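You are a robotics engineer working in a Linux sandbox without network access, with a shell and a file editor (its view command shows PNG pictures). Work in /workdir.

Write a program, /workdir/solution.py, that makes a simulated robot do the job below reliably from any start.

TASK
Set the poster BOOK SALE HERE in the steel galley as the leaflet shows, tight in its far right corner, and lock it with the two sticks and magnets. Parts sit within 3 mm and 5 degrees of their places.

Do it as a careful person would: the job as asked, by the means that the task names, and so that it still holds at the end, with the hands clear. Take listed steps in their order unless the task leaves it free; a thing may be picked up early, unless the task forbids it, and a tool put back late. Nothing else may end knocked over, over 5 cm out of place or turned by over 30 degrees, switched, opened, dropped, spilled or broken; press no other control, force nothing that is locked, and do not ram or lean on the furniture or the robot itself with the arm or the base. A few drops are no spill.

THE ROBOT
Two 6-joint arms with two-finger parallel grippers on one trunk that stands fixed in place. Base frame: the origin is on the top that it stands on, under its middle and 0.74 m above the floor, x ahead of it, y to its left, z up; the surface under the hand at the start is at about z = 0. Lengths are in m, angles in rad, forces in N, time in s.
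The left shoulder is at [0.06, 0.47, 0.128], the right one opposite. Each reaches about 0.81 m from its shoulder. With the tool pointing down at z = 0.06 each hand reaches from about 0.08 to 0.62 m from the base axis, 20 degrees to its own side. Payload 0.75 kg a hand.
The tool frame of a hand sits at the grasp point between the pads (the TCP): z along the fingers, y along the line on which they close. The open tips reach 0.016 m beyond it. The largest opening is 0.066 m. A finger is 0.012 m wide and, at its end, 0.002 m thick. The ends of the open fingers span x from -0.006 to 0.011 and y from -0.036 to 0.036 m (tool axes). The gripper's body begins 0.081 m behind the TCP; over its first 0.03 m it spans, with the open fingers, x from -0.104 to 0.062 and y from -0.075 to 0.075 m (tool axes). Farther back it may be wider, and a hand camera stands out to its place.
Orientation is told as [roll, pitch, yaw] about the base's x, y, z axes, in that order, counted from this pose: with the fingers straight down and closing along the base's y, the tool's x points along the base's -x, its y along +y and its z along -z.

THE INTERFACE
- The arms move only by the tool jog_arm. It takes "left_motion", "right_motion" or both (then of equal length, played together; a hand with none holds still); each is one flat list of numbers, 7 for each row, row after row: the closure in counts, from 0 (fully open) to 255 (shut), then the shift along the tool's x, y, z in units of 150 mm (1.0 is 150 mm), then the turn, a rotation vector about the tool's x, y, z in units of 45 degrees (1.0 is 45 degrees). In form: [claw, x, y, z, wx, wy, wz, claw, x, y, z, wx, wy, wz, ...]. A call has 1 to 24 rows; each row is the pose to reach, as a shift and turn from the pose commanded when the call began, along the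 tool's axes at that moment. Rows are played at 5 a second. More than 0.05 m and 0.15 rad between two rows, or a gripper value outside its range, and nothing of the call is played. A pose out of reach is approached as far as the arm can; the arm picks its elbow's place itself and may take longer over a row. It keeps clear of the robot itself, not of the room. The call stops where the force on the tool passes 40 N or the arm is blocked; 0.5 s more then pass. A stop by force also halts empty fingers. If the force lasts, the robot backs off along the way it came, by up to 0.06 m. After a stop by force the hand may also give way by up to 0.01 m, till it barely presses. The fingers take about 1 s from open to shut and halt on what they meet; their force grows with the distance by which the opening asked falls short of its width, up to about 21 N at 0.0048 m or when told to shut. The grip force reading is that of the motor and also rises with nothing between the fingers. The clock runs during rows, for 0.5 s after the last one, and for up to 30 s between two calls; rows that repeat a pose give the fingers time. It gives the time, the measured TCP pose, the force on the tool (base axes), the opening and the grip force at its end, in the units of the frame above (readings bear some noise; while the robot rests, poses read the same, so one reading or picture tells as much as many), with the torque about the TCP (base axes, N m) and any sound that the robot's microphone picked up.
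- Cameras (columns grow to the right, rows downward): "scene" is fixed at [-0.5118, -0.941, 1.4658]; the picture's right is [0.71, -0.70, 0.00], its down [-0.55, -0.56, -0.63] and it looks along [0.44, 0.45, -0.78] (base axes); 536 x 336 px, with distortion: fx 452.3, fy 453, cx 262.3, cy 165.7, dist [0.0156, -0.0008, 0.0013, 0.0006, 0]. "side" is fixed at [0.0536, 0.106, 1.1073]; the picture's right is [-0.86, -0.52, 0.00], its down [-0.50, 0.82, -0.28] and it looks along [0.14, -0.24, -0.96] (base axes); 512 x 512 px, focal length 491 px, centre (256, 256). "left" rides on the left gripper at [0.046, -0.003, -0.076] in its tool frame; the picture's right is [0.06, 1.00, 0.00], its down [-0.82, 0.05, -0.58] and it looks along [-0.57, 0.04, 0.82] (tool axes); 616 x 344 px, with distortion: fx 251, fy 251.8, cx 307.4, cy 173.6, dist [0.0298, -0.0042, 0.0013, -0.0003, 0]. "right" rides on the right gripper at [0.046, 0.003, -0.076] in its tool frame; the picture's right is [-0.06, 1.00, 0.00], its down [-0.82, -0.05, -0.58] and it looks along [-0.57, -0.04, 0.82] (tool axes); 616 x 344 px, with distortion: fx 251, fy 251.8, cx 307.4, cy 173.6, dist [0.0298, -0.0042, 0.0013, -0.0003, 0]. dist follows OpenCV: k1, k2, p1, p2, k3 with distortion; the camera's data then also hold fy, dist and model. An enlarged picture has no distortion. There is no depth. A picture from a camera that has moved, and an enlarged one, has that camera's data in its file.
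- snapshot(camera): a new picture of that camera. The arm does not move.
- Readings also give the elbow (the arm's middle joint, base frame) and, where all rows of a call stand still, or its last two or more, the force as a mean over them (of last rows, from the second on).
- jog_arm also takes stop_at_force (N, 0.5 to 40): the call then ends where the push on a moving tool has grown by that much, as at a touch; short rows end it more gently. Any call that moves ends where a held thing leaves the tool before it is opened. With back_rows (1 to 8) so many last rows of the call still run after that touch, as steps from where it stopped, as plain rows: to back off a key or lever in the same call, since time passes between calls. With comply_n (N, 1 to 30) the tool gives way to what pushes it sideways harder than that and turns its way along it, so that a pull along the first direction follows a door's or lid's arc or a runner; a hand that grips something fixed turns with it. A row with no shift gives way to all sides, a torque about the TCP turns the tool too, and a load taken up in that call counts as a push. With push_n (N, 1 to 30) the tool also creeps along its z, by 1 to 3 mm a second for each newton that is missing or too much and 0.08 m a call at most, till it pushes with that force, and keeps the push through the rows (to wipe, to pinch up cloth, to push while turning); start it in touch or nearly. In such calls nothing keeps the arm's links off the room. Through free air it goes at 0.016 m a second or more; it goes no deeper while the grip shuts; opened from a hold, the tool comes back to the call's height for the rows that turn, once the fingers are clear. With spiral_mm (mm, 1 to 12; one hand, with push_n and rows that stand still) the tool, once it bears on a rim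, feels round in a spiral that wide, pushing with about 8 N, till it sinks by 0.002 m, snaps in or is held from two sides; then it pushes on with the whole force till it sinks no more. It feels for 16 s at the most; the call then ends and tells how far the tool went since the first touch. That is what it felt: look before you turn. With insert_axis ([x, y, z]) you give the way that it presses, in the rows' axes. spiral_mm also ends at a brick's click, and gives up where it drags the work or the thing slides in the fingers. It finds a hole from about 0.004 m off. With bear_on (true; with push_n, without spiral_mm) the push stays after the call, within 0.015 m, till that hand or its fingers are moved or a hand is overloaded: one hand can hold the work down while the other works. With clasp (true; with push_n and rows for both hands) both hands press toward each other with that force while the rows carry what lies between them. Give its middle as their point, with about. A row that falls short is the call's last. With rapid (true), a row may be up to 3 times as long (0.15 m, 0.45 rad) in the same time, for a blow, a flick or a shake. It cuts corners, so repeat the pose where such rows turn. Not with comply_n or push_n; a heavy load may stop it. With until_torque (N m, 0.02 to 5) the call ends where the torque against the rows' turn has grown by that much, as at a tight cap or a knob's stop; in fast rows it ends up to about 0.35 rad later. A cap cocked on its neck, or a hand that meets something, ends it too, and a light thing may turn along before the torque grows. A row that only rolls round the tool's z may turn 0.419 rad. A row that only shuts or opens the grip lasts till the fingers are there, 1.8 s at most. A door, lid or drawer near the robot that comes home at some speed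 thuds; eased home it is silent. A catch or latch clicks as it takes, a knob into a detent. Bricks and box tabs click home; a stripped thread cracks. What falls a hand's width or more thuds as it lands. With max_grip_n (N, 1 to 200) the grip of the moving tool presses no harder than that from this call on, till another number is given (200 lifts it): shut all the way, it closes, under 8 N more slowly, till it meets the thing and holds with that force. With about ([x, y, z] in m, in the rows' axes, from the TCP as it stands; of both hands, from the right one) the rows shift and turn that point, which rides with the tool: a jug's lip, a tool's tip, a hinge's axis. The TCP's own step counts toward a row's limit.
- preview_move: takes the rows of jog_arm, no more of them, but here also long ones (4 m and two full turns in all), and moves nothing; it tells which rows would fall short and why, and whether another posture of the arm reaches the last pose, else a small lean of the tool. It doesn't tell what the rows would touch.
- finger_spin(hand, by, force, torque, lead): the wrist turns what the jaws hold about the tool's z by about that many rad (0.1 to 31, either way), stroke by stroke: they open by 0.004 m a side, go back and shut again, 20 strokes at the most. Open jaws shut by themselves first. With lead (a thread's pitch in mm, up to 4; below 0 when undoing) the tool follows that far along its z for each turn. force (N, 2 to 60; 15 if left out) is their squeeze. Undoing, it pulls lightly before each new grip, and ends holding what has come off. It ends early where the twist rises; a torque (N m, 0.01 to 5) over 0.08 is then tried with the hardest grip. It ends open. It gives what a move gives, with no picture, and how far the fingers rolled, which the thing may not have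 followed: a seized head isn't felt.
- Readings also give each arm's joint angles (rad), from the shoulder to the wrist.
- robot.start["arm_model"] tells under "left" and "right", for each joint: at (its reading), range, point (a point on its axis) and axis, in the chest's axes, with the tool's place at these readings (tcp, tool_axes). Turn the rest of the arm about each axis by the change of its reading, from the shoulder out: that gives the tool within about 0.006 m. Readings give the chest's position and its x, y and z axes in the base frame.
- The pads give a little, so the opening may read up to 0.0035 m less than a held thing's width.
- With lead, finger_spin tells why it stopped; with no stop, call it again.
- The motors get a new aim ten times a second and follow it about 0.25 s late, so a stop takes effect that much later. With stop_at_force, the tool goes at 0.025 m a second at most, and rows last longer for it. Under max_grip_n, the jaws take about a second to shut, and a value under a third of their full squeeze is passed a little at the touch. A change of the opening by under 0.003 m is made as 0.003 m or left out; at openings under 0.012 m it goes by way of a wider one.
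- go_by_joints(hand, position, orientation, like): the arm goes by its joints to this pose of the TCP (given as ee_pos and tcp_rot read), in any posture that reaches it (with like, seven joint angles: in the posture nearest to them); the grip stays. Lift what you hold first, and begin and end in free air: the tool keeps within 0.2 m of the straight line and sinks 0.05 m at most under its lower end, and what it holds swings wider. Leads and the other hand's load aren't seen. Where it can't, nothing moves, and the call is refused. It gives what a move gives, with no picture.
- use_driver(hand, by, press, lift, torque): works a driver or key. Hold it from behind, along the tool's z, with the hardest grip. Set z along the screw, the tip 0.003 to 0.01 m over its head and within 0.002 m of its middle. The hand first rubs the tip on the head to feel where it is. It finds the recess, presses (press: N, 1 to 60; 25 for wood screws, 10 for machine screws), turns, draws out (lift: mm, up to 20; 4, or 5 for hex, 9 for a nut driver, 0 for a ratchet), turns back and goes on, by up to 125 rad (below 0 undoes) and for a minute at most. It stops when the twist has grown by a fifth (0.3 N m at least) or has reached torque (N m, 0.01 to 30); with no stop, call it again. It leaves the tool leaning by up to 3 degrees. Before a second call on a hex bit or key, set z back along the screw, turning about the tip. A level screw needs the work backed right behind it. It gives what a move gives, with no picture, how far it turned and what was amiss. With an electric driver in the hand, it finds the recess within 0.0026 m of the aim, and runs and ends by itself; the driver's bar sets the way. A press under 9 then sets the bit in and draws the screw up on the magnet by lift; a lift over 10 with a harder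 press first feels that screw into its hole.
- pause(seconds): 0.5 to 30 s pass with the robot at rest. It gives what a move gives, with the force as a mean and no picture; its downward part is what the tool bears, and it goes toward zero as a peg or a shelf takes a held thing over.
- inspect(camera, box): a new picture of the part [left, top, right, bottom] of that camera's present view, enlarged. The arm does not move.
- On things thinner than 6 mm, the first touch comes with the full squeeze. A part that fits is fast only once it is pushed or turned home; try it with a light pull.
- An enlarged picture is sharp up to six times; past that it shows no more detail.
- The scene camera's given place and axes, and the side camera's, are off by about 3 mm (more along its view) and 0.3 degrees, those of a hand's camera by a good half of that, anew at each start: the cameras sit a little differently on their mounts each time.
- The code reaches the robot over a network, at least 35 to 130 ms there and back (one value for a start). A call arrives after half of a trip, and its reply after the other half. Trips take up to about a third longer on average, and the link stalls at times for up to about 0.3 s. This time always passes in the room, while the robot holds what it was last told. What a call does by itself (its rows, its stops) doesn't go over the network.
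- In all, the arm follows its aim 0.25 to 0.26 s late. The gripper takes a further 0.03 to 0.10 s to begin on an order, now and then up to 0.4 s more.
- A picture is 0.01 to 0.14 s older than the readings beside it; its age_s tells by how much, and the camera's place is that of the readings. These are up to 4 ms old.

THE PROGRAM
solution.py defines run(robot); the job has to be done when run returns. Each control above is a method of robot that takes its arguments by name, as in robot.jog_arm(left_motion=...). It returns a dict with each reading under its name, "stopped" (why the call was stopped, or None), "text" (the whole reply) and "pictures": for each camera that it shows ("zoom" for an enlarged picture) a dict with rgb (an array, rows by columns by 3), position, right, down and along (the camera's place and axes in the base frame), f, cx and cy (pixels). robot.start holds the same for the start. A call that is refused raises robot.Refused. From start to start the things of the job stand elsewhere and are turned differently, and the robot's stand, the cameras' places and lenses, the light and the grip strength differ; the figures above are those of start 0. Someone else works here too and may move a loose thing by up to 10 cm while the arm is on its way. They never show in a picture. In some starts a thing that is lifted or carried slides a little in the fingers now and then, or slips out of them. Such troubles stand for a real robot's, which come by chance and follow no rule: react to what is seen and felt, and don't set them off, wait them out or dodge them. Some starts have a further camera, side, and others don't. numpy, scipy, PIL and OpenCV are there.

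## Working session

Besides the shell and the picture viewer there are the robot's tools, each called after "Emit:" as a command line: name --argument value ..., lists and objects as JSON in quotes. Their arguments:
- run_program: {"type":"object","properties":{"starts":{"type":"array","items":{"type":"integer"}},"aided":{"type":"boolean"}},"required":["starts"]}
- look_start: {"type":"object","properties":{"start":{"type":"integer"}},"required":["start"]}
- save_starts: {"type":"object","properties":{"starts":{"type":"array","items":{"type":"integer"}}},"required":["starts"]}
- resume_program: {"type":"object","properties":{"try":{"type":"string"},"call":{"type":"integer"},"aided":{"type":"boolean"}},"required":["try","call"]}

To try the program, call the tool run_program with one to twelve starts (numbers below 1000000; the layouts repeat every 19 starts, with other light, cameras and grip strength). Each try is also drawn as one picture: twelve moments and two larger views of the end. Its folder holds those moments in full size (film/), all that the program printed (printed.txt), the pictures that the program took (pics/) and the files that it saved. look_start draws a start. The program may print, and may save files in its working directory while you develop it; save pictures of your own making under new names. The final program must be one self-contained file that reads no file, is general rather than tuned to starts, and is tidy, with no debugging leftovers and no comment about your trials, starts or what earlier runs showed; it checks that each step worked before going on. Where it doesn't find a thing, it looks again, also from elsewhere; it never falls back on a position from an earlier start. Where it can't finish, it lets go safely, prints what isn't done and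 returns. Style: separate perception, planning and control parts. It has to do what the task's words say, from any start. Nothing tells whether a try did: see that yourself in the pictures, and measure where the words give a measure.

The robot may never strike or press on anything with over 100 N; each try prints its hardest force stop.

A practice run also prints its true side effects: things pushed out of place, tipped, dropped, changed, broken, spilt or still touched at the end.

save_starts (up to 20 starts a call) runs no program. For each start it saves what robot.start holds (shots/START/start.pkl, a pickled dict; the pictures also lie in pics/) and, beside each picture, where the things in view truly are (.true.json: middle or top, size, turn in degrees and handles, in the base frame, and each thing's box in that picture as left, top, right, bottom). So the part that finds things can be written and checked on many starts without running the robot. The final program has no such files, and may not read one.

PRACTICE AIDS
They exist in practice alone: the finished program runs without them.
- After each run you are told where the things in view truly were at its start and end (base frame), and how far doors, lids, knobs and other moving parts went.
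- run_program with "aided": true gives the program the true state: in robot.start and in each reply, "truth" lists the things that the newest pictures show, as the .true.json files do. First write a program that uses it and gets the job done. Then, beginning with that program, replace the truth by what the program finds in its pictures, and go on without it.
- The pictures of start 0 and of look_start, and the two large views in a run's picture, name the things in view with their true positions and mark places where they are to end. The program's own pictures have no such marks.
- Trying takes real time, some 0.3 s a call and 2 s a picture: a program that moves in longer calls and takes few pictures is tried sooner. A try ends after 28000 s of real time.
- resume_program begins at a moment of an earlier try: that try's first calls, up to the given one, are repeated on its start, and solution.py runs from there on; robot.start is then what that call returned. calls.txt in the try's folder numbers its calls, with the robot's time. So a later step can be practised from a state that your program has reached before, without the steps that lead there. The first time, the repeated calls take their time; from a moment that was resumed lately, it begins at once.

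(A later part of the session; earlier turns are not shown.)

```bash
cd /workdir; cat src/5_scene.py
```

```text
# ======================================================================================
# Perception: the scene, from many pictures
# ======================================================================================

@dataclass
class Shot:
    """A hand camera's picture, with the joint readings and the finger gap that go with it."""
    picture: dict
    model: ArmModel
    q: np.ndarray
    gap: float

    def view(self):
        view = View(self.picture, self.model.mount, self.gap)
        view.T = self.model.true_pose(self.q) @ self.model.mount
        return view


class Scene:
    """What is known of the galley, the board, the leaflet and the loose parts."""

    def __init__(self):
        self.galley = self.board = None
        self.leaflet = []
        self.parts = []
        self.lost = []  # parts that have left their places and have not been found again
        self.wanted = None  # the kind of part that is being searched for

    def set_galley(self, T):
        self.galley = Body("galley", T, shape=GALLEY)
        self.board = Body("board", T @ BOARD_FROM_GALLEY, shape=BOARD_SHAPE)

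    def chocks(self):
        return Body("chocks", self.galley.T, shape=CHOCKS)

    def fixtures(self):
        return [self.galley, self.chocks(), self.board]

    def obstacles(self, *but):
        fixed = [self.galley, self.chocks(), *self.leaflet] if self.galley else []
        return fixed + [part for part in self.parts if part not in but]

    def level(self, points, margin=0.0):
        """The height of the ground under points; the board and the galley count margin wider."""
        on_board = (np.abs(apply(inv(self.board.T), points)[..., :2]) < BOARD_SHAPE.size[:2] / 2 + margin).all(-1)
        return np.where(self.in_galley(points, margin), FLOOR_Z, np.where(on_board, BOARD_Z, 0.0))

    def in_galley(self, points, margin=0.0):
        local = apply(inv(self.galley.T), points)[..., :2] - np.array([-DEPTH, WIDTH]) * MM / 2
        return (np.abs(local) < np.array([DEPTH, WIDTH]) * MM / 2 + margin).all(-1)

    def around(self, *but):
        return [part for part in self.parts if part not in but] + self.fixtures()

    @staticmethod
    def clearance(part, others):
        """How far the part could sink till it met something; below zero if it lies too deep."""
        points = apply(part.T, part.shape.core)
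        far = cast_rays(part.centre + 4 * EZ, points, others)[0]
        return min(4 * (far.min() - 1), points[:, 2].min()) - SKIN

    def clashes(self, part, others):
        """Whether the part would have to reach into another one or into the galley's wall."""
        points = apply(part.T, part.shape.core)
        return any(other.distance(points) < -1.5 * MM for other in others
                   if other is self.galley or (other in self.parts and norm(other.centre - part.centre) < 0.15))

    def laid_flat(self, part):
        """The part's pose set square on the ground, if it nearly is so and all on one level; else None."""
        T = part.squared()
        corners = apply(T, part.shape.corners)
        levels = np.r_[self.level(corners, 2 * MM), self.level(corners, -2 * MM)]
        if self.in_galley(part.centre, -3 * MM) and self.in_galley(corners, 3 * MM).all():
            levels = np.array([FLOOR_Z])
        sink = corners[:, 2].min() - levels[0]
        doubt = np.sqrt(np.diag(part.cov))
        lift = np.abs((part.corners() - corners)[:, 2]).max()
        if np.ptp(levels) == 0 and abs(sink) < 2.5 * MM + 2 * doubt[2] and lift < 2.5 * MM + doubt[2]:
            return shifted(T, -sink * EZ)
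        return None

    def expectation(self, part):
        """Where a part is expected in a new picture: mean and covariance."""
        flat = self.laid_flat(part)
        if flat is None:
            return part.T, part.cov + spread(1, 1, 1, 1)
        keep, drift = np.array([1, 1, 0, 0, 0, 1]), 0.15 if self.in_galley(part.centre) else 1
        return flat, part.cov * np.outer(keep, keep) + spread(drift, 0.2, 0.4, drift)

    def disturb(self, points):
        """Notes that the hand has worked at these points, so that the parts about them may have shifted."""
        for part in self.parts:
            distance = norm(part.corners()[:, None] - points, axis=2).min()
            shift = 1.5 if distance < 0.04 else 0.5 * (distance < 0.2)
            part.cov = part.cov + spread(shift, 0, 0, shift)

    def doubt_everything(self):
        for part in self.parts:
            part.cov = part.cov + spread(2, 0, 0, 2)

    def observe(self, view, hints=()):
        """Fits the camera and the parts in its view; drops parts that are gone and adds new ones."""
        shares = {part: view.share_seen(part, self.around(part)) for part in self.parts
                  if view.pixels_per_mm(part.centre) > 0.6}
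        shares = {part: share for part, share in shares.items() if share > 0.2}
        for part in self._track(view, shares):
            sharpness = view.sharpness(part.centre)
            if sharpness > min(0.6, 0.9 * part.sharpest) and shares[part] > 0.5:
                self._check(view, part, shares[part])
                part.sharpest = max(part.sharpest, sharpness)
        self.discover(view, hints)

    def _track(self, view, shares):
        """Fits the camera and the parts together; a part follows the picture as far as that can be trusted."""
        near, fitted = list(shares), []
        expected = [self.expectation(part) for part in near]
        biases = [self._bias(view, part) / shares[part] for part in near]
        for part, (mean, _) in zip(near, expected):
            part.T = mean
        galley, board = (Body(body.kind, body.T, shape=body.shape) for body in (self.galley, self.board))
        prior = block_diag(spread(2, 2, 0.3, 0.3), spread(0.01, 0.01, 0.01, 0.01), spread(1, 0.1, 0.01, 0.2),
                           *[cov + bias for (_, cov), bias in zip(expected, biases)])
        rest = [part for part in self.parts if part not in near] + [self.chocks()]
        result = fit(view, [galley, board, *near], rest, (12, 8, 5, 3), prior)
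        for i, (part, (mean, cov), bias) in enumerate(zip(near, expected, biases), 2):
            change, part.score = offset(part.T, mean), result.score[i]
            gain = cov @ np.linalg.inv(cov + bias) * np.clip(4 * part.score - 1.6, 0, 1)
            if part.score > 0.65 and change @ np.linalg.solve(cov + bias, change) > 16:
                part.cov = result.covs[i] + bias
            else:
                part.T, part.cov = moved(mean, gain @ change), cov - gain @ (cov + bias - result.covs[i]) @ gain.T
            if result.count[i] > 15:
                fitted.append(part)
        return fitted

    @staticmethod
    def _bias(view, part):
        """How far off one picture may put a part; a magnet's rounded fin misleads when it is seen from the side."""
        slant = unit(view.eye - part.centre) @ part.T[:3, 1] * (part.kind == "magnet" and not part.is_tumbled)
        return spread(1, 0.1, 0.1, 1) * 0.2 / view.sharpness(part.centre) ** 3 * (1 + (slant / 0.2) ** 4)

    def _check(self, view, part, share):
        """Makes sure that a part in clear view is where, what and which way up it is thought to be."""
        others, flat = self.around(part), self.laid_flat(part) is not None
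        slack = 0.15 * (flat and self.in_galley(part.centre))  # close neighbours blur a part's edges
        if part.score < 0.7 - slack or not flat:
            self._seek(view, part, others)
        legible = part.shape.letter and not part.is_tumbled
        if part.score < 0.5:
            likeness = READER.correlation(view, part) if legible else view.colour_share(part, others) - 0.15
            likeness *= bool(legible or not part.shape.letter)
            if part.score < 0.5 - slack and likeness < 0.6 - slack:
                self.lose(part)
        elif legible:
            if share > 0.8 and view.sharpness(part.centre) > 0.9:
                self._proofread(view, part)
                if part.kind in ("S", "H") and not self.in_galley(part.centre):
                    self._weigh(view, part, part.T @ planar((0, 0, 0), np.pi), others)
        elif part.shape.is_bar:
            kept, slid = (Body(part.kind, part.T, self.expectation(part)[1]) for _ in range(2))
            if slide_to_ends(view, slid, others, 60 * MM) and not self.clashes(slid, others):
                if fit_alone(view, slid, others, 1) > 1.5 * fit_alone(view, kept, others, 1) + 1.5:
                    part.adopt(slid)
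            if part.belief < 2:
                self._weigh(view, part, self._rolled(part), others)

    def _seek(self, view, part, others):
        """Searches farther for the part's pose."""
        free = Body(part.kind, part.T, spread(6, 8, 10, 8))
        fit_alone(view, free, others, 5)
        starts = [free.T, part.T, self._rolled(part)] if part.shape.is_bar else [free.T]
        best = max((self.rested(view, Body(part.kind, T), others) for T in starts),
                   key=lambda way: self._merit(way, others))
        margin = 0.02 if self.laid_flat(part) is None else 0.2 if self.in_galley(part.centre) else 0.1
        if best.score > 0.55 and self._merit(best, others) > max(self._merit(part, others) + margin, 0.4):
            part.adopt(best)

    def _merit(self, part, others):
        """How likely a fitted pose is: lying flat is the rule, and neither hovering nor sharing room is possible."""
        merit = part.score - 0.5 * self.clashes(part, others)
        if self.laid_flat(part) is not None:
            return merit + 0.1 + 0.05 * (not part.is_tumbled)
        return merit - np.clip(abs(self.clearance(part, others)) / (20 * MM) - 0.1, 0, 0.3)

    def rested(self, view, part, others):
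        """The part slid along its line of sight onto the ground, flat or as it leans, whichever fits better."""
        ray = (part.centre - view.eye) / (view.eye[2] - part.centre[2])
        T = part.squared()
        depth = apply(T, part.shape.corners)[:, 2].min() - self.level(part.centre)
        flat = Body(part.kind, shifted(T, depth * ray), spread(4, 0.2, 0.4, 4))
        leaning = Body(part.kind, shifted(part.T, self.clearance(part, others) * ray), spread(4, 1.5, 5, 4))
        for way in (flat, leaning):
            fit_alone(view, way, others, 3)
        return max(flat, leaning, key=lambda way: self._merit(way, others))

    @staticmethod
    def _proofread(view, block):
        match, letter, pose = READER.read(view, block.T, 0)[0]
        if match > max(0.7, READER.correlation(view, block) + 0.08):
            block.kind, block.shape, block.T = letter, SHAPES[letter], pose

    def _rolled(self, bar):
        """A lying bar stood up, or a standing one laid down."""
        T = max((bar.T @ frame(expm(roll * DEG * EX)) for roll in (90, -90)), key=lambda T: T[2, 2])
        corners = apply(T, bar.shape.corners)
        return shifted(T, (self.level(corners) - corners[:, 2]).max() * EZ)

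    def _weigh(self, view, part, rival, others):
        """Gathers evidence between the part's pose and a rival one, and keeps the likelier."""
        ways = [Body(part.kind, T, spread(2, 2, 2, 1)) for T in (part.T, rival)]
        for way in ways:
            way.T, way.cov = self.expectation(way)
            fit_alone(view, way, others, 3 * part.shape.is_bar)
        if not self.clashes(ways[1], others):
            part.belief += (ways[0].score - ways[1].score) * view.pixels_per_mm(part.centre) ** 2
        if part.belief < 0:
            part.adopt(ways[1])
            part.belief = -part.belief

    def lose(self, part):
        if part in self.parts:
            self.parts.remove(part)
        self.lost.append(part)

    def discover(self, view, hints):
        """Adds the parts that show at the hinted poses, where lost parts were, or anywhere else."""
        for hint in [*hints, *self.lost]:
            if view.sharpness(hint.centre) > 0.6 and view.share_seen(hint, self.around()) > 0.5:
                self._admit(view, self.rested(view, hint, self.around()), 0.8)
        found = find_blocks(view, self.parts, self.fixtures())
        for part in found + find_coloured(view, self.parts + found + [self.chocks()], [self.galley, self.board]):
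            ways = (part, self.rested(view, part, self.around()))
            part = max(ways, key=lambda way: self._merit(way, self.around()))
            self._admit(view, part, 0.75 if self.in_galley(part.centre) else 0.45)
        letter = next((kind for kind in [part.kind for part in self.lost] + [self.wanted] if kind in GLYPHS), None)
        block = letter and find_tumbled(view, letter, self.around())
        if block:
            self._admit(view, self.rested(view, block, self.around()), 0.75)

    def _admit(self, view, part, least):
        printed = any((np.abs(apply(inv(sheet.T), part.centre) - sheet.shape.boxes[0].mean(0))
                       < sheet.shape.size / 2 + [0, 0, 0.1]).all() for sheet in self.leaflet)
        if printed or self.clashes(part, self.around()) or self._merit(part, self.around()) < least:
            return
        part.sharpest = view.sharpness(part.centre)
        self.parts.append(part)
        alike = [other for other in self.lost if other.kind == part.kind]
        if alike:
            self.lost.remove(min(alike, key=lambda other: norm(other.centre - part.centre)))

    def measure_load(self, view, tool, load):
        """Fits the held part, whose pose is told in the tool frame, and hides it from later fits."""
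        axes, others, best = block_diag(tool[:3, :3], tool[:3, :3]), self.around(), None
        for shift, turn in ((0, 0), (0, 12), (0, -12), (8, 0), (-8, 0), (0, 25), (0, -25), (0, 40), (0, -40)):
            slip = frame(expm(turn * DEG * EY), FINGERTIP + shift * MM * EX) @ frame(p=-FINGERTIP)
            doubt = np.r_[np.array([4, 0.7, 2]) * MM, np.array([1, 5 if best else 1.5, 1]) * DEG]
            body = Body(load.kind, tool @ slip @ load.T, axes @ np.diag(doubt ** 2) @ axes.T)
            if body.shape.is_bar:
                slide_to_ends(view, body, others, 20 * MM)
            fit_alone(view, body, others, 3)
            if best is None or body.score > max(best.score + 0.15, 0.65):
                best = body
            if best.score > 0.72:
                break
        load.score = best.score
        if best.score > 0.55:
            load.T = inv(tool) @ best.T
        view.free &= 1 - cv2.dilate(view.silhouette([Body(load.kind, tool @ load.T)]), np.ones((9, 9), np.uint8))

    def find_leaflet(self, views):
        """Notes the stretch of the board's far side behind which paper stands."""
        slope = self.board.T @ frame(expm(LEAFLET_LEAN * EY), (BOARD_SHAPE.size[0] / 2 + LEAFLET_GAP, 0, -BOARD_Z))
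        run = np.arange(-0.47, 0.47, 0.01)
        points = apply(slope, [[(0, y, z) for z in (0.02, 0.03, 0.04, 0.05)] for y in run])
        votes = np.zeros(len(run))
        for view in views:
            pixels = view.project(points)
            r, _, b = np.moveaxis(view.sample(pixels), -1, 0)
            seen = view.sees(pixels) & (np.abs(points[..., 1] - view.eye[1]) < 0.5 * view.eye[2])
            votes += (seen * np.where(r - b < 0.2 * r, 1, -1)).sum(1)
        paper = run[np.convolve(np.sign(votes), np.ones(7), "same") > 2]
        if len(paper):
            box = np.array([(0, paper[0] - 0.03, 0), (0.25, paper[-1] + 0.03, 0.31)]) / MM
            self.leaflet = [Body("leaflet", slope, shape=Shape(TABLE, [box]))]


class Calibration:
    """Kalman filter over the errors of both arms' joint readings and the poses of the galley and the board."""

    PLANAR = np.eye(6)[:, [0, 1, 5]]

    def __init__(self, scene, models):
        self.scene, self.models = scene, models
        joints = np.r_[np.array([1, 1, 1, 2.5, 2.5, 2.5]) * DEG, np.full(6, 0.004)]
        self.cov = np.diag(np.r_[joints, joints, 0.03, 0.03, 0.1, 0.015, 0.015, 0.05] ** 2)
        self.cov[24:, 24:] += np.kron([[0, 1], [1, 1]], self.cov[24:27, 24:27])

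    def add(self, shot, reaches, correction=np.eye(4), shifts=((0, 0),)):
        """Learns from a picture, if enough of its edges are found; gives how many are, and how many should be.

        The fit starts from the picture's pose so corrected, and from that pose shifted where it fails.
        """
        scene, model, q, view = self.scene, shot.model, shot.q, shot.view()
        first, means = 12 * self.models.index(model), [view.T, scene.galley.T, scene.board.T]
        J = model.jacobian(model.true_angles(q), view.eye)
        H = np.zeros((18, 30))
        H[:6, first:first + 12] = np.c_[J, J * (q - model.zero)]
        H[6:, 24:] = block_diag(self.PLANAR, self.PLANAR)
        prior = H @ self.cov @ H.T + block_diag(spread(1, 1, 0.15, 0.15), *[spread(0.02, 0.02, 0.01, 0.01)] * 2)
        best = None
        for x, y in shifts:
            bodies = [Body(body.kind, body.T, shape=body.shape) for body in (scene.galley, scene.board)]
            view.T = shifted(correction @ means[0], (x * MM, y * MM, 0))
            result = fit(view, bodies, [scene.chocks(), *scene.parts], reaches, prior, means)
            result.share = result.count @ result.score / max(result.count.sum(), 40)
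            result.change = np.concatenate([offset(thing.T, mean) for thing, mean in zip([view, *bodies], means)])
            best = result if best is None or result.share > best.share else best
            if best.share > 0.72:
                break
        if best.share > 0.58:
            gain = self.cov @ H.T @ np.linalg.inv(prior)
            change = gain @ best.change
            self.cov = self.cov - gain @ (prior - best.cov) @ gain.T
            for i, each in enumerate(self.models):
                each.errors = each.errors + change[12 * i:12 * i + 12]
            scene.galley.T = moved(scene.galley.T, self.PLANAR @ change[24:27])
            scene.board.T = moved(scene.board.T, self.PLANAR @ change[27:])
        return best.count @ best.score, best.count.sum()


def calibrate(scene, surveys):
    """Learns the arms' errors and the galley's pose from each arm's shots; tells whether the result fits them."""
    models = [shots[0].model for shots in surveys]
    shifts = sorted(itertools.product((0, 16, -16), repeat=2), key=norm)
    for first in (0, 2, 3, 6):
        for model in models:
            model.errors = np.zeros(12)
        calibration, scene.galley = Calibration(scene, models), None
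        for shots in surveys:
            for shot in shots[first:] + shots[:first]:
                if shot.model.errors.any():
                    calibration.add(shot, (16, 10, 6, 3, 3), shifts=shifts[:5])
                    continue
                galley, quality = find_galley([shot.view()])
                if quality > 0.3:
                    if scene.galley is None:
                        scene.set_galley(galley)
                    calibration.add(shot, (24, 16, 10, 6, 3, 3), scene.galley.T @ inv(galley), shifts)
        if all(model.errors.any() for model in models):
            calibration = Calibration(scene, models)
            edges = [np.sum([calibration.add(shot, (6, 4, 3)) for shot in shots], 0) for shots in surveys]
            if all(found > 0.7 * expected for found, expected in edges):
                return True
    return False
```

```bash
cd /workdir; cat src/6_planning.py
```

```text
# ======================================================================================
# Planning
# ======================================================================================

POSTER = ("BOOK", "SALE", "HERE")
FAR, RIGHT = EX, -EY  # in the galley's frame
HOVER = 48 * MM  # from how far above a grasp or a push the hand looks and comes down
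MARGIN = 2.5 * MM  # the least room wanted beside a finger


@dataclass(eq=False)
class Slot:
    """A part's place in the galley's frame, and the directions in which it has to lie tight."""
    name: str
    kind: str
    T: np.ndarray
    tight: tuple


def leaflet_steps():
    """The slots in the order in which the leaflet fills them."""
    slots = []

    def add(name, kind, x, y, yaw, tight=(FAR, RIGHT)):
        place = np.array([x * MM, y * MM, -SHAPES[kind].corners[:, 2].min()])
        slots.append(Slot(name, kind, planar(place, yaw * DEG), tight))

    for row, word in enumerate(POSTER):
        if row:
            add(f"the strip after {POSTER[row - 1]}", "strip", 4 - 50 * row, 60, 90)
        for i, letter in enumerate(word):
            add(f"letter {i + 1} ({letter}) of {word}", letter, -21 - 50 * row, 15 + 30 * i, -90)
    add("the foot stick", "foot stick", -152, 59, 90)
    add("the side stick", "side stick", -70, 130, 0)
    add("the foot magnet", "magnet", -173, 59, 90, (FAR,))
    add("the side magnet", "magnet", -70, 151, 0, (RIGHT,))
    return slots


def like_poses(kind, T):
    """The poses in which a part looks as it does at T."""
    return [T] if kind in GLYPHS and kind != "O" else [T, T @ planar((0, 0, 0), np.pi)]


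def misfit(scene, slot, part):
    """The part's offset from the slot, in the galley's axes."""
    T = inv(scene.galley.T) @ part.T
    return min((offset(T, place) for place in like_poses(slot.kind, slot.T)), key=lambda d: norm(d[3:]))


def occupants(scene, slots):
    """For each slot, the part that lies flat in it or a short push away from it."""
    found = {}
    for slot in slots:
        best = 24 * MM
        for part in scene.parts:
            if part.kind == slot.kind and part not in found.values():
                d = misfit(scene, slot, part)
                if norm(d[:2]) < best and abs(d[2]) < 3 * MM and norm(d[3:5]) < 8 * DEG and abs(d[5]) < 20 * DEG:
                    best, found[slot] = norm(d[:2]), part
    return found


def looseness(scene, slot, part, direction):
    """How far the part's hindmost corner has yet to go in that direction."""
    d = misfit(scene, slot, part)
    across = np.abs(np.cross(direction, EZ) @ slot.T[:3, :3]) @ part.shape.size
    return -d[:3] @ direction + abs(d[5]) * across / 4


def intruders(scene, slot, filled):
    """The parts that lie in the galley where the hand needs room for the slot."""
    points = apply(scene.galley.T @ slot.T, SHAPES[slot.kind].core)
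    return [part for part in scene.parts if part not in filled.values() and scene.in_galley(part.centre, 15 * MM)
            and distance_to(points, [part]) < 28 * MM]


def tool_pose(tip, yaw, lean):
    """The tool with its fingertips at tip, its camera looking toward yaw and its fingers leaning that way."""
    R = expm(yaw * EZ) @ expm(-lean * EY) @ TOOL_DOWN
    return frame(R, tip - R @ FINGERTIP)


def finger_points():
    points = []
    for z in np.r_[16:-14:-2.5, -14:-73:-8] * MM:
        ring = np.array([[np.interp(-z, -FINGER_RINGS[:, 0, 2], FINGER_RINGS[:, i, axis]) for axis in range(3)]
                         for i in (0, 1, 3, 2, 0)])
        for a, b in zip(ring, ring[1:]):
            count = int(np.ceil(norm(b - a) / (3 * MM if z > -14 * MM else 10 * MM)))
            points += list(np.linspace(a, b, count, endpoint=False))
    return np.array(points)


FINGER_POINTS = finger_points()
HAND_POINTS = np.vstack([box_surface(box, 16 * MM) for box in HAND_BOXES])


def distance_to(points, bodies):
    """The least distance from the points to the bodies and the robot's columns, up to 30 mm."""
    least = 30 * MM
    low, high = points.min(0) - least, points.max(0) + least
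    for body in bodies:
        corners = body.corners()
        if (corners.max(0) > low).all() and (corners.min(0) < high).all():
            least = min(least, body.distance(points[points[:, 2] < corners[:, 2].max() + 30 * MM]))
    for x, y, radius, height in COLUMNS:
        if (low[:2] - radius < (x, y)).all() and (high[:2] + radius > (x, y)).all():
            least = min(least, np.maximum(norm(points[:, :2] - (x, y), axis=1) - radius, points[:, 2] - height).min())
    return least


def shortfall(value, wanted):
    return (max(wanted - value, 0) / wanted) ** 2


def posture_cost(model, T):
    """Grows as the arm nears the end of its reach or of a joint's range; infinite beyond."""
    q = model.readings_for(T)
    if q is None:
        return np.inf
    stretch = model.stretch(model.pose(q))
    room = min((q - model.limits[:, 0]).min(), (model.limits[:, 1] - q).min(), q[4] - 0.15)
    if stretch > 0.589 or room < 0.09:
        return np.inf
    return 2 * (max(stretch - 0.53, 0) / 0.05) ** 3 + 2 * shortfall(room, 0.3)


def cheapest(options, first_cost, complete):
    """The cheapest plan that the robot allows; complete gives an option's plan, at no less than its first cost."""
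    queue = [(first_cost(option), i, option, None) for i, option in enumerate(options)]
    heapq.heapify(queue)
    while queue and queue[0][0] < 60:
        cost, i, option, plan = heapq.heappop(queue)
        if plan is None:
            plan = complete(option, cost)
            heapq.heappush(queue, (plan.cost, i, option, plan))
        elif plan.is_allowed():
            return plan
    return None


@dataclass
class Grasp:
    """A way to hold a part: the tool's pose in the part's frame, and the part's width between the pads."""
    T: np.ndarray
    width: float
    cost: float

    @property
    def lean(self):
        return np.arctan2(-self.T[2, 0], -self.T[2, 2])


def grasps_of(part):
    """Grasps from above; a bar is held off its middle, so that the camera sees both of its ends."""
    shape, centre = part.shape, 0.0
    if part.is_tumbled:
        yield from grasps_of_tumbled(part)
        return
    if shape.letter:
        ways, height, shifts = [(0, 42 * MM, 0), (np.pi / 2, 30 * MM, 1.5)], 11 * MM, {0: 0, -6: 0.7, 6: 0.7}
    elif shape.is_bar:
        ways, height, shifts = [(0, shape.size[1], 0)], 8.5 * MM, {0: 0, -12: 0.7, 25: 2.5, 50: 4}
        centre = 35 * MM - shape.size[0] / 2
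    else:
        ways, height, shifts = [(0, 8 * MM, 0)], 19 * MM, {0: 0}
    for (yaw, width, cost), flip, lean, shift in itertools.product(ways, (0, np.pi), range(-28, 46, 7), shifts):
        tip = (centre + shift * MM) * expm((yaw + flip) * EZ)[:, 0] + (shape.corners[:, 2].min() + height) * EZ
        yield Grasp(tool_pose(tip, yaw + flip, lean * DEG), width, cost + shifts[shift] + (lean / 28) ** 2)


def grasps_of_tumbled(part):
    """Grasps across a lying bar, or along the axis about which a block or magnet can be rolled."""
    level, box = frame(turn_toward(part.up, EZ)), part.shape.boxes[0]
    for axis, sign in itertools.product((1, 2) if part.shape.is_bar else (0, 1), (1, -1)):
        closing = sign * level[:3, axis]
        for lean in range(-35, 50, 7) if abs(closing[2]) < 0.1 else ():
            T = tool_pose(apply(level, box.mean(0)), np.arctan2(-closing[0], closing[1]), lean * DEG)
            shift = (part.shape.size[0] / 2 - 35 * MM) * np.sign(T[0, 0]) * EX if part.shape.is_bar else 3 * MM * T[:3, 2]
            yield Grasp(inv(level) @ shifted(T, shift), box[1, axis] - box[0, axis], (lean / 28) ** 2)


class Planner:
    """Chooses the hand, the grasp, the push and the route that leave the most room."""

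    def __init__(self, scene, arms):
        self.scene, self.arms = scene, arms
        self.failures = []  # true tool poses at which a step did not work

    def finger_room(self, T, gap, obstacles):
        return distance_to(apply(T, np.vstack(on_both_fingers(FINGER_POINTS, gap))), obstacles)

    def hand_cost(self, T, gap, obstacles):
        """Grows as the hand's body nears anything, or the fingertips the ground."""
        hand, tips = apply(T, HAND_POINTS), apply(T, np.vstack(on_both_fingers(FINGER_RINGS[0], gap)))
        room = min(distance_to(hand, obstacles), (hand[:, 2] - self.scene.level(hand)).min())
        above = (tips[:, 2] - self.scene.level(tips, 2 * MM)).min()
        return 16 * shortfall(room, 12 * MM) + 10 * shortfall(above, 3 * MM)

    def approach_cost(self, arm, hover):
        """Favours the hand that is there already, and what has not failed before."""
        def apart(A, B):
            d = offset(A, B)
            return norm(d[:3]) / 0.1 + norm(d[3:]) / 0.4

        return 0.8 * min(apart(hover, arm.pose), 1) + sum(2 * np.exp(-apart(hover, T)) for T in self.failures)

    # ---- carrying

    def transfer(self, parts, slot):
        """The best way to bring one of the parts to the slot, or first to set one upright."""
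        upright = [part for part in parts if not part.is_tumbled]
        if not upright:
            return self.righting(parts[0])
        tight = [self.scene.galley.T[:3, :3] @ direction for direction in slot.tight]
        return self._bring(upright, like_poses(slot.kind, self.scene.galley.T @ slot.T), tight, 5)

    def righting(self, part):
        """The best way to roll a block or magnet nearly a quarter turn, or to pick up a bar for a handover."""
        if part.shape.is_bar:
            return self._carry([part], [part.T], [])
        goals = [EZ] if part.up[2] > -0.9 else [EX, -EX, EY, -EY]
        turn = (84 if -0.9 < part.up[2] < -0.1 else 80) * DEG
        places = [T for goal in goals for T in self.free_spots(part, turn_toward(part.up, goal, turn) @ part.up)[:16]]
        return self._bring([part], places, [], 12)

    def handover(self, giver, load):
        """The pose at which a hand offers a lying bar, rolled by 45 degrees, and the other's plan to take it upright."""
        taker, ways = self.arms[1 - self.arms.index(giver)], []
        for x, flip in itertools.product((0.24, 0.3), (0 * EX, EX, EY, EZ)):
            bar = Body(load.kind, frame(expm(giver.model.side * 44 * DEG * EX), (x, 0, 0.12)))
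            offer = bar.T @ frame(expm(np.pi * flip)) @ inv(load.T)
            for grasp in grasps_of(bar):
                take = bar.T @ grasp.T
                if grasp.cost == 0 and offer[2, 2] < 0 and offer[:3, 0] @ take[:3, 0] < 0:
                    cost = posture_cost(giver.model, offer) + posture_cost(taker.model, take)
                    hover = take @ frame(p=-HOVER * EZ)
                    ways.append((offer, Transfer(taker, cost, hover, bar, grasp, grasp.width + 30 * MM, bar.T, [])))
        return min(ways, key=lambda way: way[1].cost)

    def _bring(self, parts, places, tight, fair_cost):
        """The best way to bring one of the parts to one of the places, at once or by way of a free spot."""
        best = self._carry(parts, places, tight)
        for spot in self.free_spots(parts[0])[:6] if best is None or best.cost > fair_cost else ():
            onward = self._carry([Body(parts[0].kind, spot)], places, tight, parts)
            first = onward and self._carry(parts, like_poses(parts[0].kind, spot), [])
            if first:
                first.cost += onward.cost + 3
                best = first if best is None or first.cost < best.cost else best
                if first.cost < fair_cost + 4:
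                    break
        return best

    def set_aside(self, part):
        """The best way to take a part out of the galley."""
        spots = [T for T in self.free_spots(part) if not self.scene.in_galley(T[:3, 3])]
        return self._carry([part], spots[:8], [])

    def free_spots(self, part, up=None):
        """Poses for the part with room around it, lying as now or with that side up; the most central first."""
        scene, spots = self.scene, []
        level = frame(turn_toward(part.up if up is None else up, EZ))
        corners = apply(level, part.shape.corners)
        around = box_surface(np.array([corners.min(0), corners.max(0)]), 10 * MM)
        yaws = (-90, 0, 90, 180) if part.shape.letter or part.is_tumbled else (90, 0)
        for x, y, yaw in itertools.product(np.arange(0.13, 0.46, 0.03), np.arange(-0.27, 0.28, 0.03), yaws):
            T = planar((x, y, scene.level(np.array([x, y, 0])) - corners[:, 2].min()), yaw * DEG)
            points = apply(T, around)
            flat = np.ptp(np.r_[scene.level(points, 8 * MM), scene.level(points, -8 * MM)]) == 0
            clings = part.kind == "magnet" and scene.in_galley(T[:3, 3])
            if flat and not clings and distance_to(points, scene.obstacles(part)) > 28 * MM:
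                spots.append((np.hypot(x - 0.27, y) + 0.04 * (yaw != -90), T @ level))
        chosen = []
        for _, T in sorted(spots, key=lambda spot: spot[0]):
            if all(norm(offset(T, other) * [10, 10, 0, 0, 0, 1]) > 0.8 for other in chosen):
                chosen.append(T)
        return chosen

    def _carry(self, parts, places, tight, absent=()):
        reach = {}

        def reach_cost(arm, grasp, T):
            key = (id(arm), id(grasp), id(T))
            if key not in reach:
                reach[key] = posture_cost(arm.model, shifted(T @ grasp.T, HOVER * EZ))
            return reach[key]

        def first_cost(option):
            arm, part, grasp, place = option
            if place[2, :3] @ grasp.T[:3, 2] > -0.55:
                return np.inf
            cost = grasp.cost + bool(tight) * (max(grasp.lean / DEG - 14, 0) / 8) ** 2 + reach_cost(arm, grasp, place)
            if cost < np.inf:
                cost += reach_cost(arm, grasp, part.T)
            if cost < np.inf:
                cost += self.approach_cost(arm, self.above(part, grasp))
            return cost

        def complete(option, cost):
            arm, part, grasp, place = option
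            pick = part.T @ grasp.T
            room = self.finger_room(pick, grasp.width + 10 * MM, self.scene.obstacles(part, *absent))
            gap = min(grasp.width + np.clip(5 * MM + room, 6 * MM, 24 * MM), FULL_GAP)
            cost += 20 * shortfall((5 * MM + room) / 2, 6 * MM)
            cost += self.hand_cost(pick, gap, self.scene.obstacles(*absent))
            landing = self.landing(part, grasp, place, tight)
            return Transfer(arm, cost + landing.cost, self.above(part, grasp), part, grasp, gap, place, tight)

        grasps = list(grasps_of(parts[0]))
        return cheapest(itertools.product(self.arms, parts, grasps, places), first_cost, complete)

    @staticmethod
    def above(part, grasp):
        return shifted(part.T @ grasp.T, HOVER * unit(part.T[:3, :3] @ part.up + EZ))

    def landing(self, part, grasp, place, tight):
        """How to set a held part down: slid home where no finger is in the way, else with room left for it."""
        closing = (place @ grasp.T)[:3, 1]
        blocked = sum((d for d in tight if abs(d @ closing) > 0.7 and part.kind != "magnet"), np.zeros(3))
        slide = sum(tight, np.zeros(3)) - blocked
        gap, obstacles = max(grasp.width + 6 * MM, 15 * MM), self.scene.obstacles(part)
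        rest, room = None, -np.inf
        for standoff in np.array([10, 12, 14, 16, 19]) * MM:
            trial = shifted(place, -standoff * blocked)
            more = self.finger_room(trial @ grasp.T, gap, obstacles)
            if room < MARGIN + 0.5 * MM and more > room + 0.4 * MM:
                rest, room = trial, more
        cost = 12 * shortfall(room, MARGIN) + self.hand_cost(rest @ grasp.T, gap, obstacles)
        low = shifted(rest @ grasp.T, 4 * MM * EZ - (10 if part.shape.is_bar else 7) * MM * slide)
        return SimpleNamespace(rest=rest, slide=slide, gap=gap, cost=cost, low=low, hover=shifted(low, 40 * MM * EZ))

    def landing_of(self, arm, load, plan):
        """The landing for the part as it now sits in the hand; where its place is ruled out, a free spot."""
        grasp = Grasp(inv(load.T), plan.grasp.width, 0)

        def priced(place, tight):
            landing = self.landing(plan.part, grasp, place, tight)
            landing.cost += posture_cost(arm.model, landing.hover)
            return landing

        best = priced(plan.place, plan.tight)
        best.cost += 20 * plan.setbacks ** 2
        if best.cost > 25:
            spots = [T for spot in self.free_spots(plan.part)[:16] for T in like_poses(load.kind, spot)]
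            best = min([best] + [priced(spot, []) for spot in spots], key=lambda landing: landing.cost)
        return best

    # ---- pushing

    def push(self, slot, direction, filled):
        """The best way to push a slot's part tight, through the parts that lie behind it."""
        last = slot
        for other in filled:
            line = apply(inv(other.T), slot.T[:3, 3] + (other.T[:3, 3] - slot.T[:3, 3]) @ direction * direction)
            if (np.abs(line[:2]) < SHAPES[other.kind].size[:2] / 2).all() \
                    and (other.T[:3, 3] - last.T[:3, 3]) @ direction < 0:
                last = other
        part, galley, sideways = filled[last], self.scene.galley.T, np.cross(EZ, direction)
        depth, width = (np.abs(d @ last.T[:3, :3]) @ part.shape.size for d in (direction, sideways))
        aside = np.clip((slot.T[:3, 3] - last.T[:3, 3]) @ sideways, *np.array([-1, 1]) * max(width / 2 - 30 * MM, 0))
        end = last.T[:3, 3] - depth / 2 * direction + (aside + misfit(self.scene, last, part)[:3] @ sideways) * sideways
        travel = (end - apply(inv(galley), part.corners())) @ direction
        height = (4.5 if part.shape.letter else 3.2) * MM
        end, forward = apply(galley, [*end[:2], height]), galley[:3, :3] @ direction
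        start = end - (travel.max() + 7 * MM) * forward
        snug = galley[:3, :3] @ (sum(last.tight) @ sideways * sideways)
        widest = np.clip(width - 2 * abs(aside) - 14 * MM, 0, 60 * MM)

        def pose(tip, lean, gap):
            T = tool_pose(tip, np.arctan2(forward[1], forward[0]), lean * DEG)
            return shifted(T, 5 * MM * T[:3, 0] * [1, 1, 0] + 5 * MM * np.sin(lean * DEG) * EZ)

        def first_cost(option):
            arm, lean, gap = option
            hover = shifted(pose(start, lean, gap), HOVER * EZ)
            return (max(posture_cost(arm.model, hover), posture_cost(arm.model, pose(end, lean, gap)))
                    + ((lean - 27) / 15) ** 2 + 1 - gap / max(widest, MM) + self.approach_cost(arm, hover))

        def complete(option, cost):
            arm, lean, gap = option
            first, final = pose(start, lean, gap), pose(end + MM * snug, lean, gap)
            moving = [filled[slot], part]
            room = min(self.finger_room(first, gap, self.scene.obstacles()),
                       self.finger_room(shifted(final, -4 * MM * forward), gap, self.scene.obstacles(*moving)))
            cost += 8 * shortfall(room, 3.5 * MM) + self.hand_cost(first, gap, self.scene.obstacles())
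            return Push(arm, cost, shifted(first, HOVER * EZ), {each: filled[each] for each in (slot, last)},
                        forward, first, final, gap)

        gaps = {0.0} | {gap for gap in (widest, 0.6 * widest) if gap > 13 * MM}
        return cheapest(itertools.product(self.arms, range(22, 47, 4), gaps), first_cost, complete)

    # ---- looking and travelling

    def viewpoint(self, arm, point, height, yaw, lean):
        """A pose for a picture of the point, drawn toward the shoulder till it is in easy reach."""
        ahead = expm(yaw * EZ)[:, 0]
        tip = np.r_[point[:2], height] + (0.02 - height * np.tan(max(lean, 0))) * ahead
        inward = unit((arm.model.shoulder + 0.2 * EX - tip) * [1, 1, 0])
        for step in np.arange(0, 0.25, 0.02):
            T = tool_pose(tip + step * inward, yaw, lean)
            if posture_cost(arm.model, T) < 1 and distance_to(apply(T, HAND_POINTS), self.scene.obstacles()) > 25 * MM:
                return T
        return None

    def inspection(self, point, attempt):
        """A close look down on the point, from another side at each attempt."""
        looks = []
        for arm, yaw, lean in itertools.product(self.arms, (0, 90, -90, 180), (-20, 0)):
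            T = self.viewpoint(arm, point, 0.085, yaw * DEG, lean * DEG)
            if T is not None:
                astray = norm((apply(T, FINGERTIP) - point)[:2])
                looks.append(Look(arm, (astray / 0.03) ** 2 + lean / 40 + self.approach_cost(arm, T), T))
        return sorted(looks, key=lambda look: look.cost)[attempt % min(len(looks), 6)] if looks else None

    def route(self, arm, goal, load=None):
        """Poses from the arm's own to the goal, above the parts and around the leaflet and the mast."""
        model, obstacles = arm.model, self.scene.obstacles()
        points = np.vstack([HAND_POINTS[::3], *on_both_fingers(FINGER_RINGS.reshape(-1, 3), arm.gap)])
        if load:
            points = np.vstack([points, apply(load.T, load.shape.corners)])
        safe = max([part.corners()[:, 2].max() for part in self.scene.parts] + [0.034]) + 17 * MM

        def raised(T):
            return shifted(T, max(safe - apply(T, points)[:, 2].min(), 0) * EZ)

        ends = [raised(arm.pose), raised(goal)]
        a, b = (model.readings_for(T) for T in ends)
        if a is None or b is None:
            return None
        rough = [model.true_pose(q) for q in np.linspace(a, b, 7)]
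        steps = np.abs([offset(A, B) for A, B in zip(rough, rough[1:])])
        count = int(6 * max(norm(steps[:, :3], axis=1).max() / 0.04, norm(steps[:, 3:], axis=1).max() / 0.135)) + 1
        best = (-np.inf, None)
        for bend in np.array([0, -30, 30, -60, 60, -100, 100]) * MM:
            way = [raised(shifted(model.true_pose(a + share * (b - a)), bend * np.sin(np.pi * share) * EX))
                   for share in np.arange(1, count) / count]
            if all(model.readings_for(T) is not None for T in way):
                room = min([distance_to(apply(T, points), obstacles) for T in way] + [15 * MM])
                best = max(best, (room, [ends[0], *way, ends[1], goal]), key=lambda pair: pair[0])
                if room >= 15 * MM:
                    break
        return best[1]


@dataclass
class Look:
    arm: "Arm"
    cost: float
    hover: np.ndarray

    def is_allowed(self):
        return True


@dataclass
class Transfer(Look):
    part: Body
    grasp: Grasp
    gap: float
    place: np.ndarray
    tight: list
    setbacks: int = 0

    def is_allowed(self):
        """Close to the robot's body, the robot itself is asked whether the hand can get to the part."""
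        pick = self.part.T @ self.grasp.T
        points = np.vstack([HAND_POINTS, *on_both_fingers(FINGER_POINTS, FULL_GAP)])
        return distance_to(apply(pick, points), []) > 28 * MM or self.arm.can_descend(pick, self.hover, self.gap)

    @property
    def is_nudge(self):
        return norm(offset(self.part.T, self.place) * [1, 1, 1, 0.05, 0.05, 0.05]) < 10 * MM


@dataclass
class Push(Look):
    parts: dict
    direction: np.ndarray
    start: np.ndarray
    end: np.ndarray
    gap: float
```

```bash
cd /workdir; cat src/7_control.py; 
```

```text
# ======================================================================================
# Control
# ======================================================================================

class Interrupted(Exception):
    """A move was stopped, or cannot be made."""


def closure(gap):
    return int(round(255 * np.clip(1 - gap / FULL_GAP, 0, 1)))


class JointLag:
    """How far each soft joint rests from its command: it sags, and friction holds it back. Learns as the arm moves."""

    STIFFNESS = np.array([140, 115, 190, 40, 70, 19])  # N m per rad

    def __init__(self):
        # Per joint, in mrad: sag per m of gravity's lever, friction, friction per m of that lever, a constant.
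        self.weights = np.array([[0, 3.2, 0, 0], [34.8, 7, 19.5, 0], [16.3, 0, 22, 0], [120, 2.8, 0, 0],
                                 [60, 4.5, 0, 0], [0, 4, 0, 0]]) * 1e-3
        doubt = np.array([[0, 1, 0, 0.5], [4, 2, 4, 2], [3, 2, 4, 2], [60, 1, 30, 1], [60, 1, 30, 1], [0, 1, 0, 1]])
        self.covs = np.array([np.diag((row * 1e-3) ** 2) for row in doubt])

    @staticmethod
    def _terms(model, q, directions):
        T, axes, points = model.chain(q)
        levers = np.array([(np.cross(mass - points, -EZ) * axes).sum(1) for mass in (points[2], points[4], T[:3, 3])])
        levers[0, 2:] = 0
        lever = np.array([0.3, 1, 0.3]) @ levers
        return np.c_[lever, -directions, -directions * np.abs(lever), np.ones(6)]

    def command(self, model, q, directions, force):
        """The pose to command for the joints to come to q in these directions, pushing with that force."""
        lag = (self._terms(model, q, directions) * self.weights).sum(1)
        torques = model.jacobian(q, apply(model.pose(q), FINGERTIP))[:3].T @ force
        return model.pose(q - lag + torques / self.STIFFNESS)

    def learn(self, model, q, directions, miss):
        terms = self._terms(model, q, directions)
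        for j in np.flatnonzero((np.abs(directions) == 1) & (np.abs(miss) < 0.02)):
            cov = self.covs[j] + np.diag([0, 1e-8, 1e-8, 2e-8])
            gain = cov @ terms[j] / (terms[j] @ cov @ terms[j] + 0.002 ** 2)
            self.weights[j] += gain * miss[j]
            self.covs[j] = cov - np.outer(gain, terms[j] @ cov)


class Arm:
    """Moves one arm to true poses and takes pictures with its camera."""

    ROW_SHIFT, ROW_TURN, ROWS_PER_CALL = 0.048, 0.145, 24

    def __init__(self, robot, hand):
        self.robot, self.hand = robot, hand
        self.model, self.lag = ArmModel(hand, robot.start), JointLag()
        self._read(robot.start)
        camera = camera_pose(robot.start["pictures"][hand])
        self.model.read_mount = self.model.mount = inv(self.model.pose(self.q)) @ camera
        self.command, self.directions, self.claw = None, np.zeros(6), 0

    @property
    def pose(self):
        return self.model.true_pose(self.q)

    def _read(self, reply):
        R = Rotation.from_euler("xyz", reply[f"{self.hand}_tcp_rot"]).as_matrix() @ TOOL_DOWN
        q = self.model.solve(frame(R, reply[f"{self.hand}_ee_pos"]))
        self.q = np.array(reply[f"{self.hand}_joint angles"])[ArmModel.JOINTS] if q is None else q
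        self.gap = reply[f"{self.hand}_finger_gap"]

    def shoot(self):
        picture = self.robot.snapshot(camera=self.hand)["pictures"][self.hand]
        q = self.model.solve(camera_pose(picture) @ inv(self.model.read_mount))
        self.q = self.q if q is None else q
        return Shot(picture, self.model, self.q, self.gap)

    def _motion(self, commands, claws):
        steps = [inv(self.command) @ T for T in commands]
        rows = [[claw, *step[:3, 3] / 0.15, *logm(step[:3, :3]) / (45 * DEG)] for claw, step in zip(claws, steps)]
        return {f"{self.hand}_motion": np.ravel(rows).round(6).tolist()}

    def _play(self, commands):
        """Plays commanded poses as rows, with more rows between them where they lie too far apart."""
        poses = [self.command]
        for T in commands:
            last, d = poses[-1], offset(T, poses[-1])
            count = int(max(norm(d[:3]) / self.ROW_SHIFT, norm(d[3:]) / self.ROW_TURN)) + 1
            poses += [moved(last, d * (i + 1) / count) for i in range(count)]
        for batch in np.array_split(poses[1:], -(-(len(poses) - 1) // self.ROWS_PER_CALL)):
            try:
                reply = self.robot.jog_arm(**self._motion(batch, [self.claw] * len(batch)))
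            except self.robot.Refused as refusal:
                raise Interrupted(str(refusal)) from refusal
            self._read(reply)
            self.command = frame(orthonormal(batch[-1][:3, :3]), batch[-1][:3, 3])
            if reply["stopped"] or "out of reach" in reply["text"]:
                self.command = None
                raise Interrupted(reply["stopped"] or "a move fell short")

    def can_descend(self, T, hover, gap):
        """Whether the robot would let the hand come down from hover to T, with a little to spare toward the shoulder."""
        spare = 3 * MM * unit((self.model.shoulder - T[:3, 3]) * [1, 1, 0])
        angles = [self.model.readings_for(shifted(pose, spare)) for pose in (hover, T)]
        if any(q is None for q in angles):
            return False
        way = [*np.linspace(self.q, angles[0], 7)[1:], angles[1]]
        commands = [self.lag.command(self.model, q, np.zeros(6), np.zeros(3)) for q in way]
        try:
            reply = self.robot.preview_move(**self._motion(commands, [0] * 6 + [closure(gap)]))
        except self.robot.Refused:
            return True
        return not {"6", "7"} & set(re.findall(r"\d+", reply["text"].split("(")[0]))

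    def take_command(self):
        """Makes the commanded pose known: rises into free air, then goes there by the joints."""
        self.directions = np.zeros(6)
        here = self.model.pose(self.q)
        rise = max(0.075 - self.pose[2, 3], 0)
        if rise > 5 * MM:
            self.command = here
            try:
                self._play([shifted(here, (rise + 10 * MM) * EZ)])
            except Interrupted:
                pass
        target = self.lag.command(self.model, self.q, self.directions, np.zeros(3))
        angles = Rotation.from_matrix(target[:3, :3] @ TOOL_DOWN).as_euler("xyz")
        self.command = None
        try:
            reply = self.robot.go_by_joints(hand=self.hand, position=target[:3, 3].tolist(),
                                            orientation=angles.tolist(), like=np.insert(self.q, 2, 0).tolist())
        except self.robot.Refused as refusal:
            raise Interrupted(str(refusal)) from refusal
        self._read(reply)
        self.command = target

    def grip(self, gap):
        self.claw = closure(gap)
        self._play([self.command])

    def follow(self, poses, gap=None, force=None, pace=0.042):
        """Moves along straight lines through the poses, pace a row; with a force, it ends in touch and presses."""
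        if gap is not None:
            self.claw = closure(gap)
        model, none = self.model, np.zeros(3)
        way = [self.pose]
        for T in poses:
            last, d = way[-1], offset(T, way[-1])
            count = int(np.ceil(max(norm(d[:3]) / pace, norm(d[3:]) / 0.14) - 0.02))
            way += [moved(last, d * (i + 1) / count) for i in range(count)]
        if len(way) > 1 and norm(offset(way[-1], way[-2]) * [1, 1, 1, 0.3, 0.3, 0.3]) > 12 * MM:
            way.insert(-1, moved(way[-2], 0.75 * offset(way[-1], way[-2])))
        angles = [self.q] + [model.readings_for(T) for T in way[1:]]
        if any(q is None for q in angles):
            raise Interrupted("out of reach")
        commands, directions = [self.command], np.zeros(6)
        for before, q in zip(angles, angles[1:]):
            directions = np.clip((q - before) / 0.002, -1, 1)
            preload = self.lag.command(model, before, directions, none)
            if norm(offset(preload, commands[-1])[:3]) > 5 * MM:
                commands.append(preload)
            commands.append(self.lag.command(model, q, directions, none))
        commands.append(self.lag.command(model, angles[-1], directions, none if force is None else force))
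        if force is not None:
            commands.append(commands[-1])
        commands.append(self.lag.command(model, angles[-1], np.zeros(6), none))
        self._play(commands[1:])
        if force is None and norm(self.miss(way[-1])) < 6 * MM:
            self.lag.learn(model, self.q, directions, self.q - angles[-1])

    def miss(self, T):
        """How far the fingertips are from where they would be at T."""
        return apply(self.pose, FINGERTIP) - apply(T, FINGERTIP)

    def reach(self, T, tolerance, gap=None):
        """Goes straight to a pose and corrects till the fingertips are within the tolerance, or nearly."""
        for attempt in range(4):
            self.follow([T], gap)
            miss = norm(self.miss(T))
            if (miss < tolerance and norm(offset(T, self.pose)[3:]) < DEG) or (attempt and miss > 6 * MM):
                break
        if miss > tolerance + 3 * MM:
            raise Interrupted("something is in the hand's way")

    def descend(self, T, hover, gap=None):
        """Comes down from above, lining up first where the fingers are still clear of everything."""
        self.reach(moved(T, 0.5 * offset(hover, T)), 2.5 * MM, gap)
        self.reach(T, 1.5 * MM)
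```

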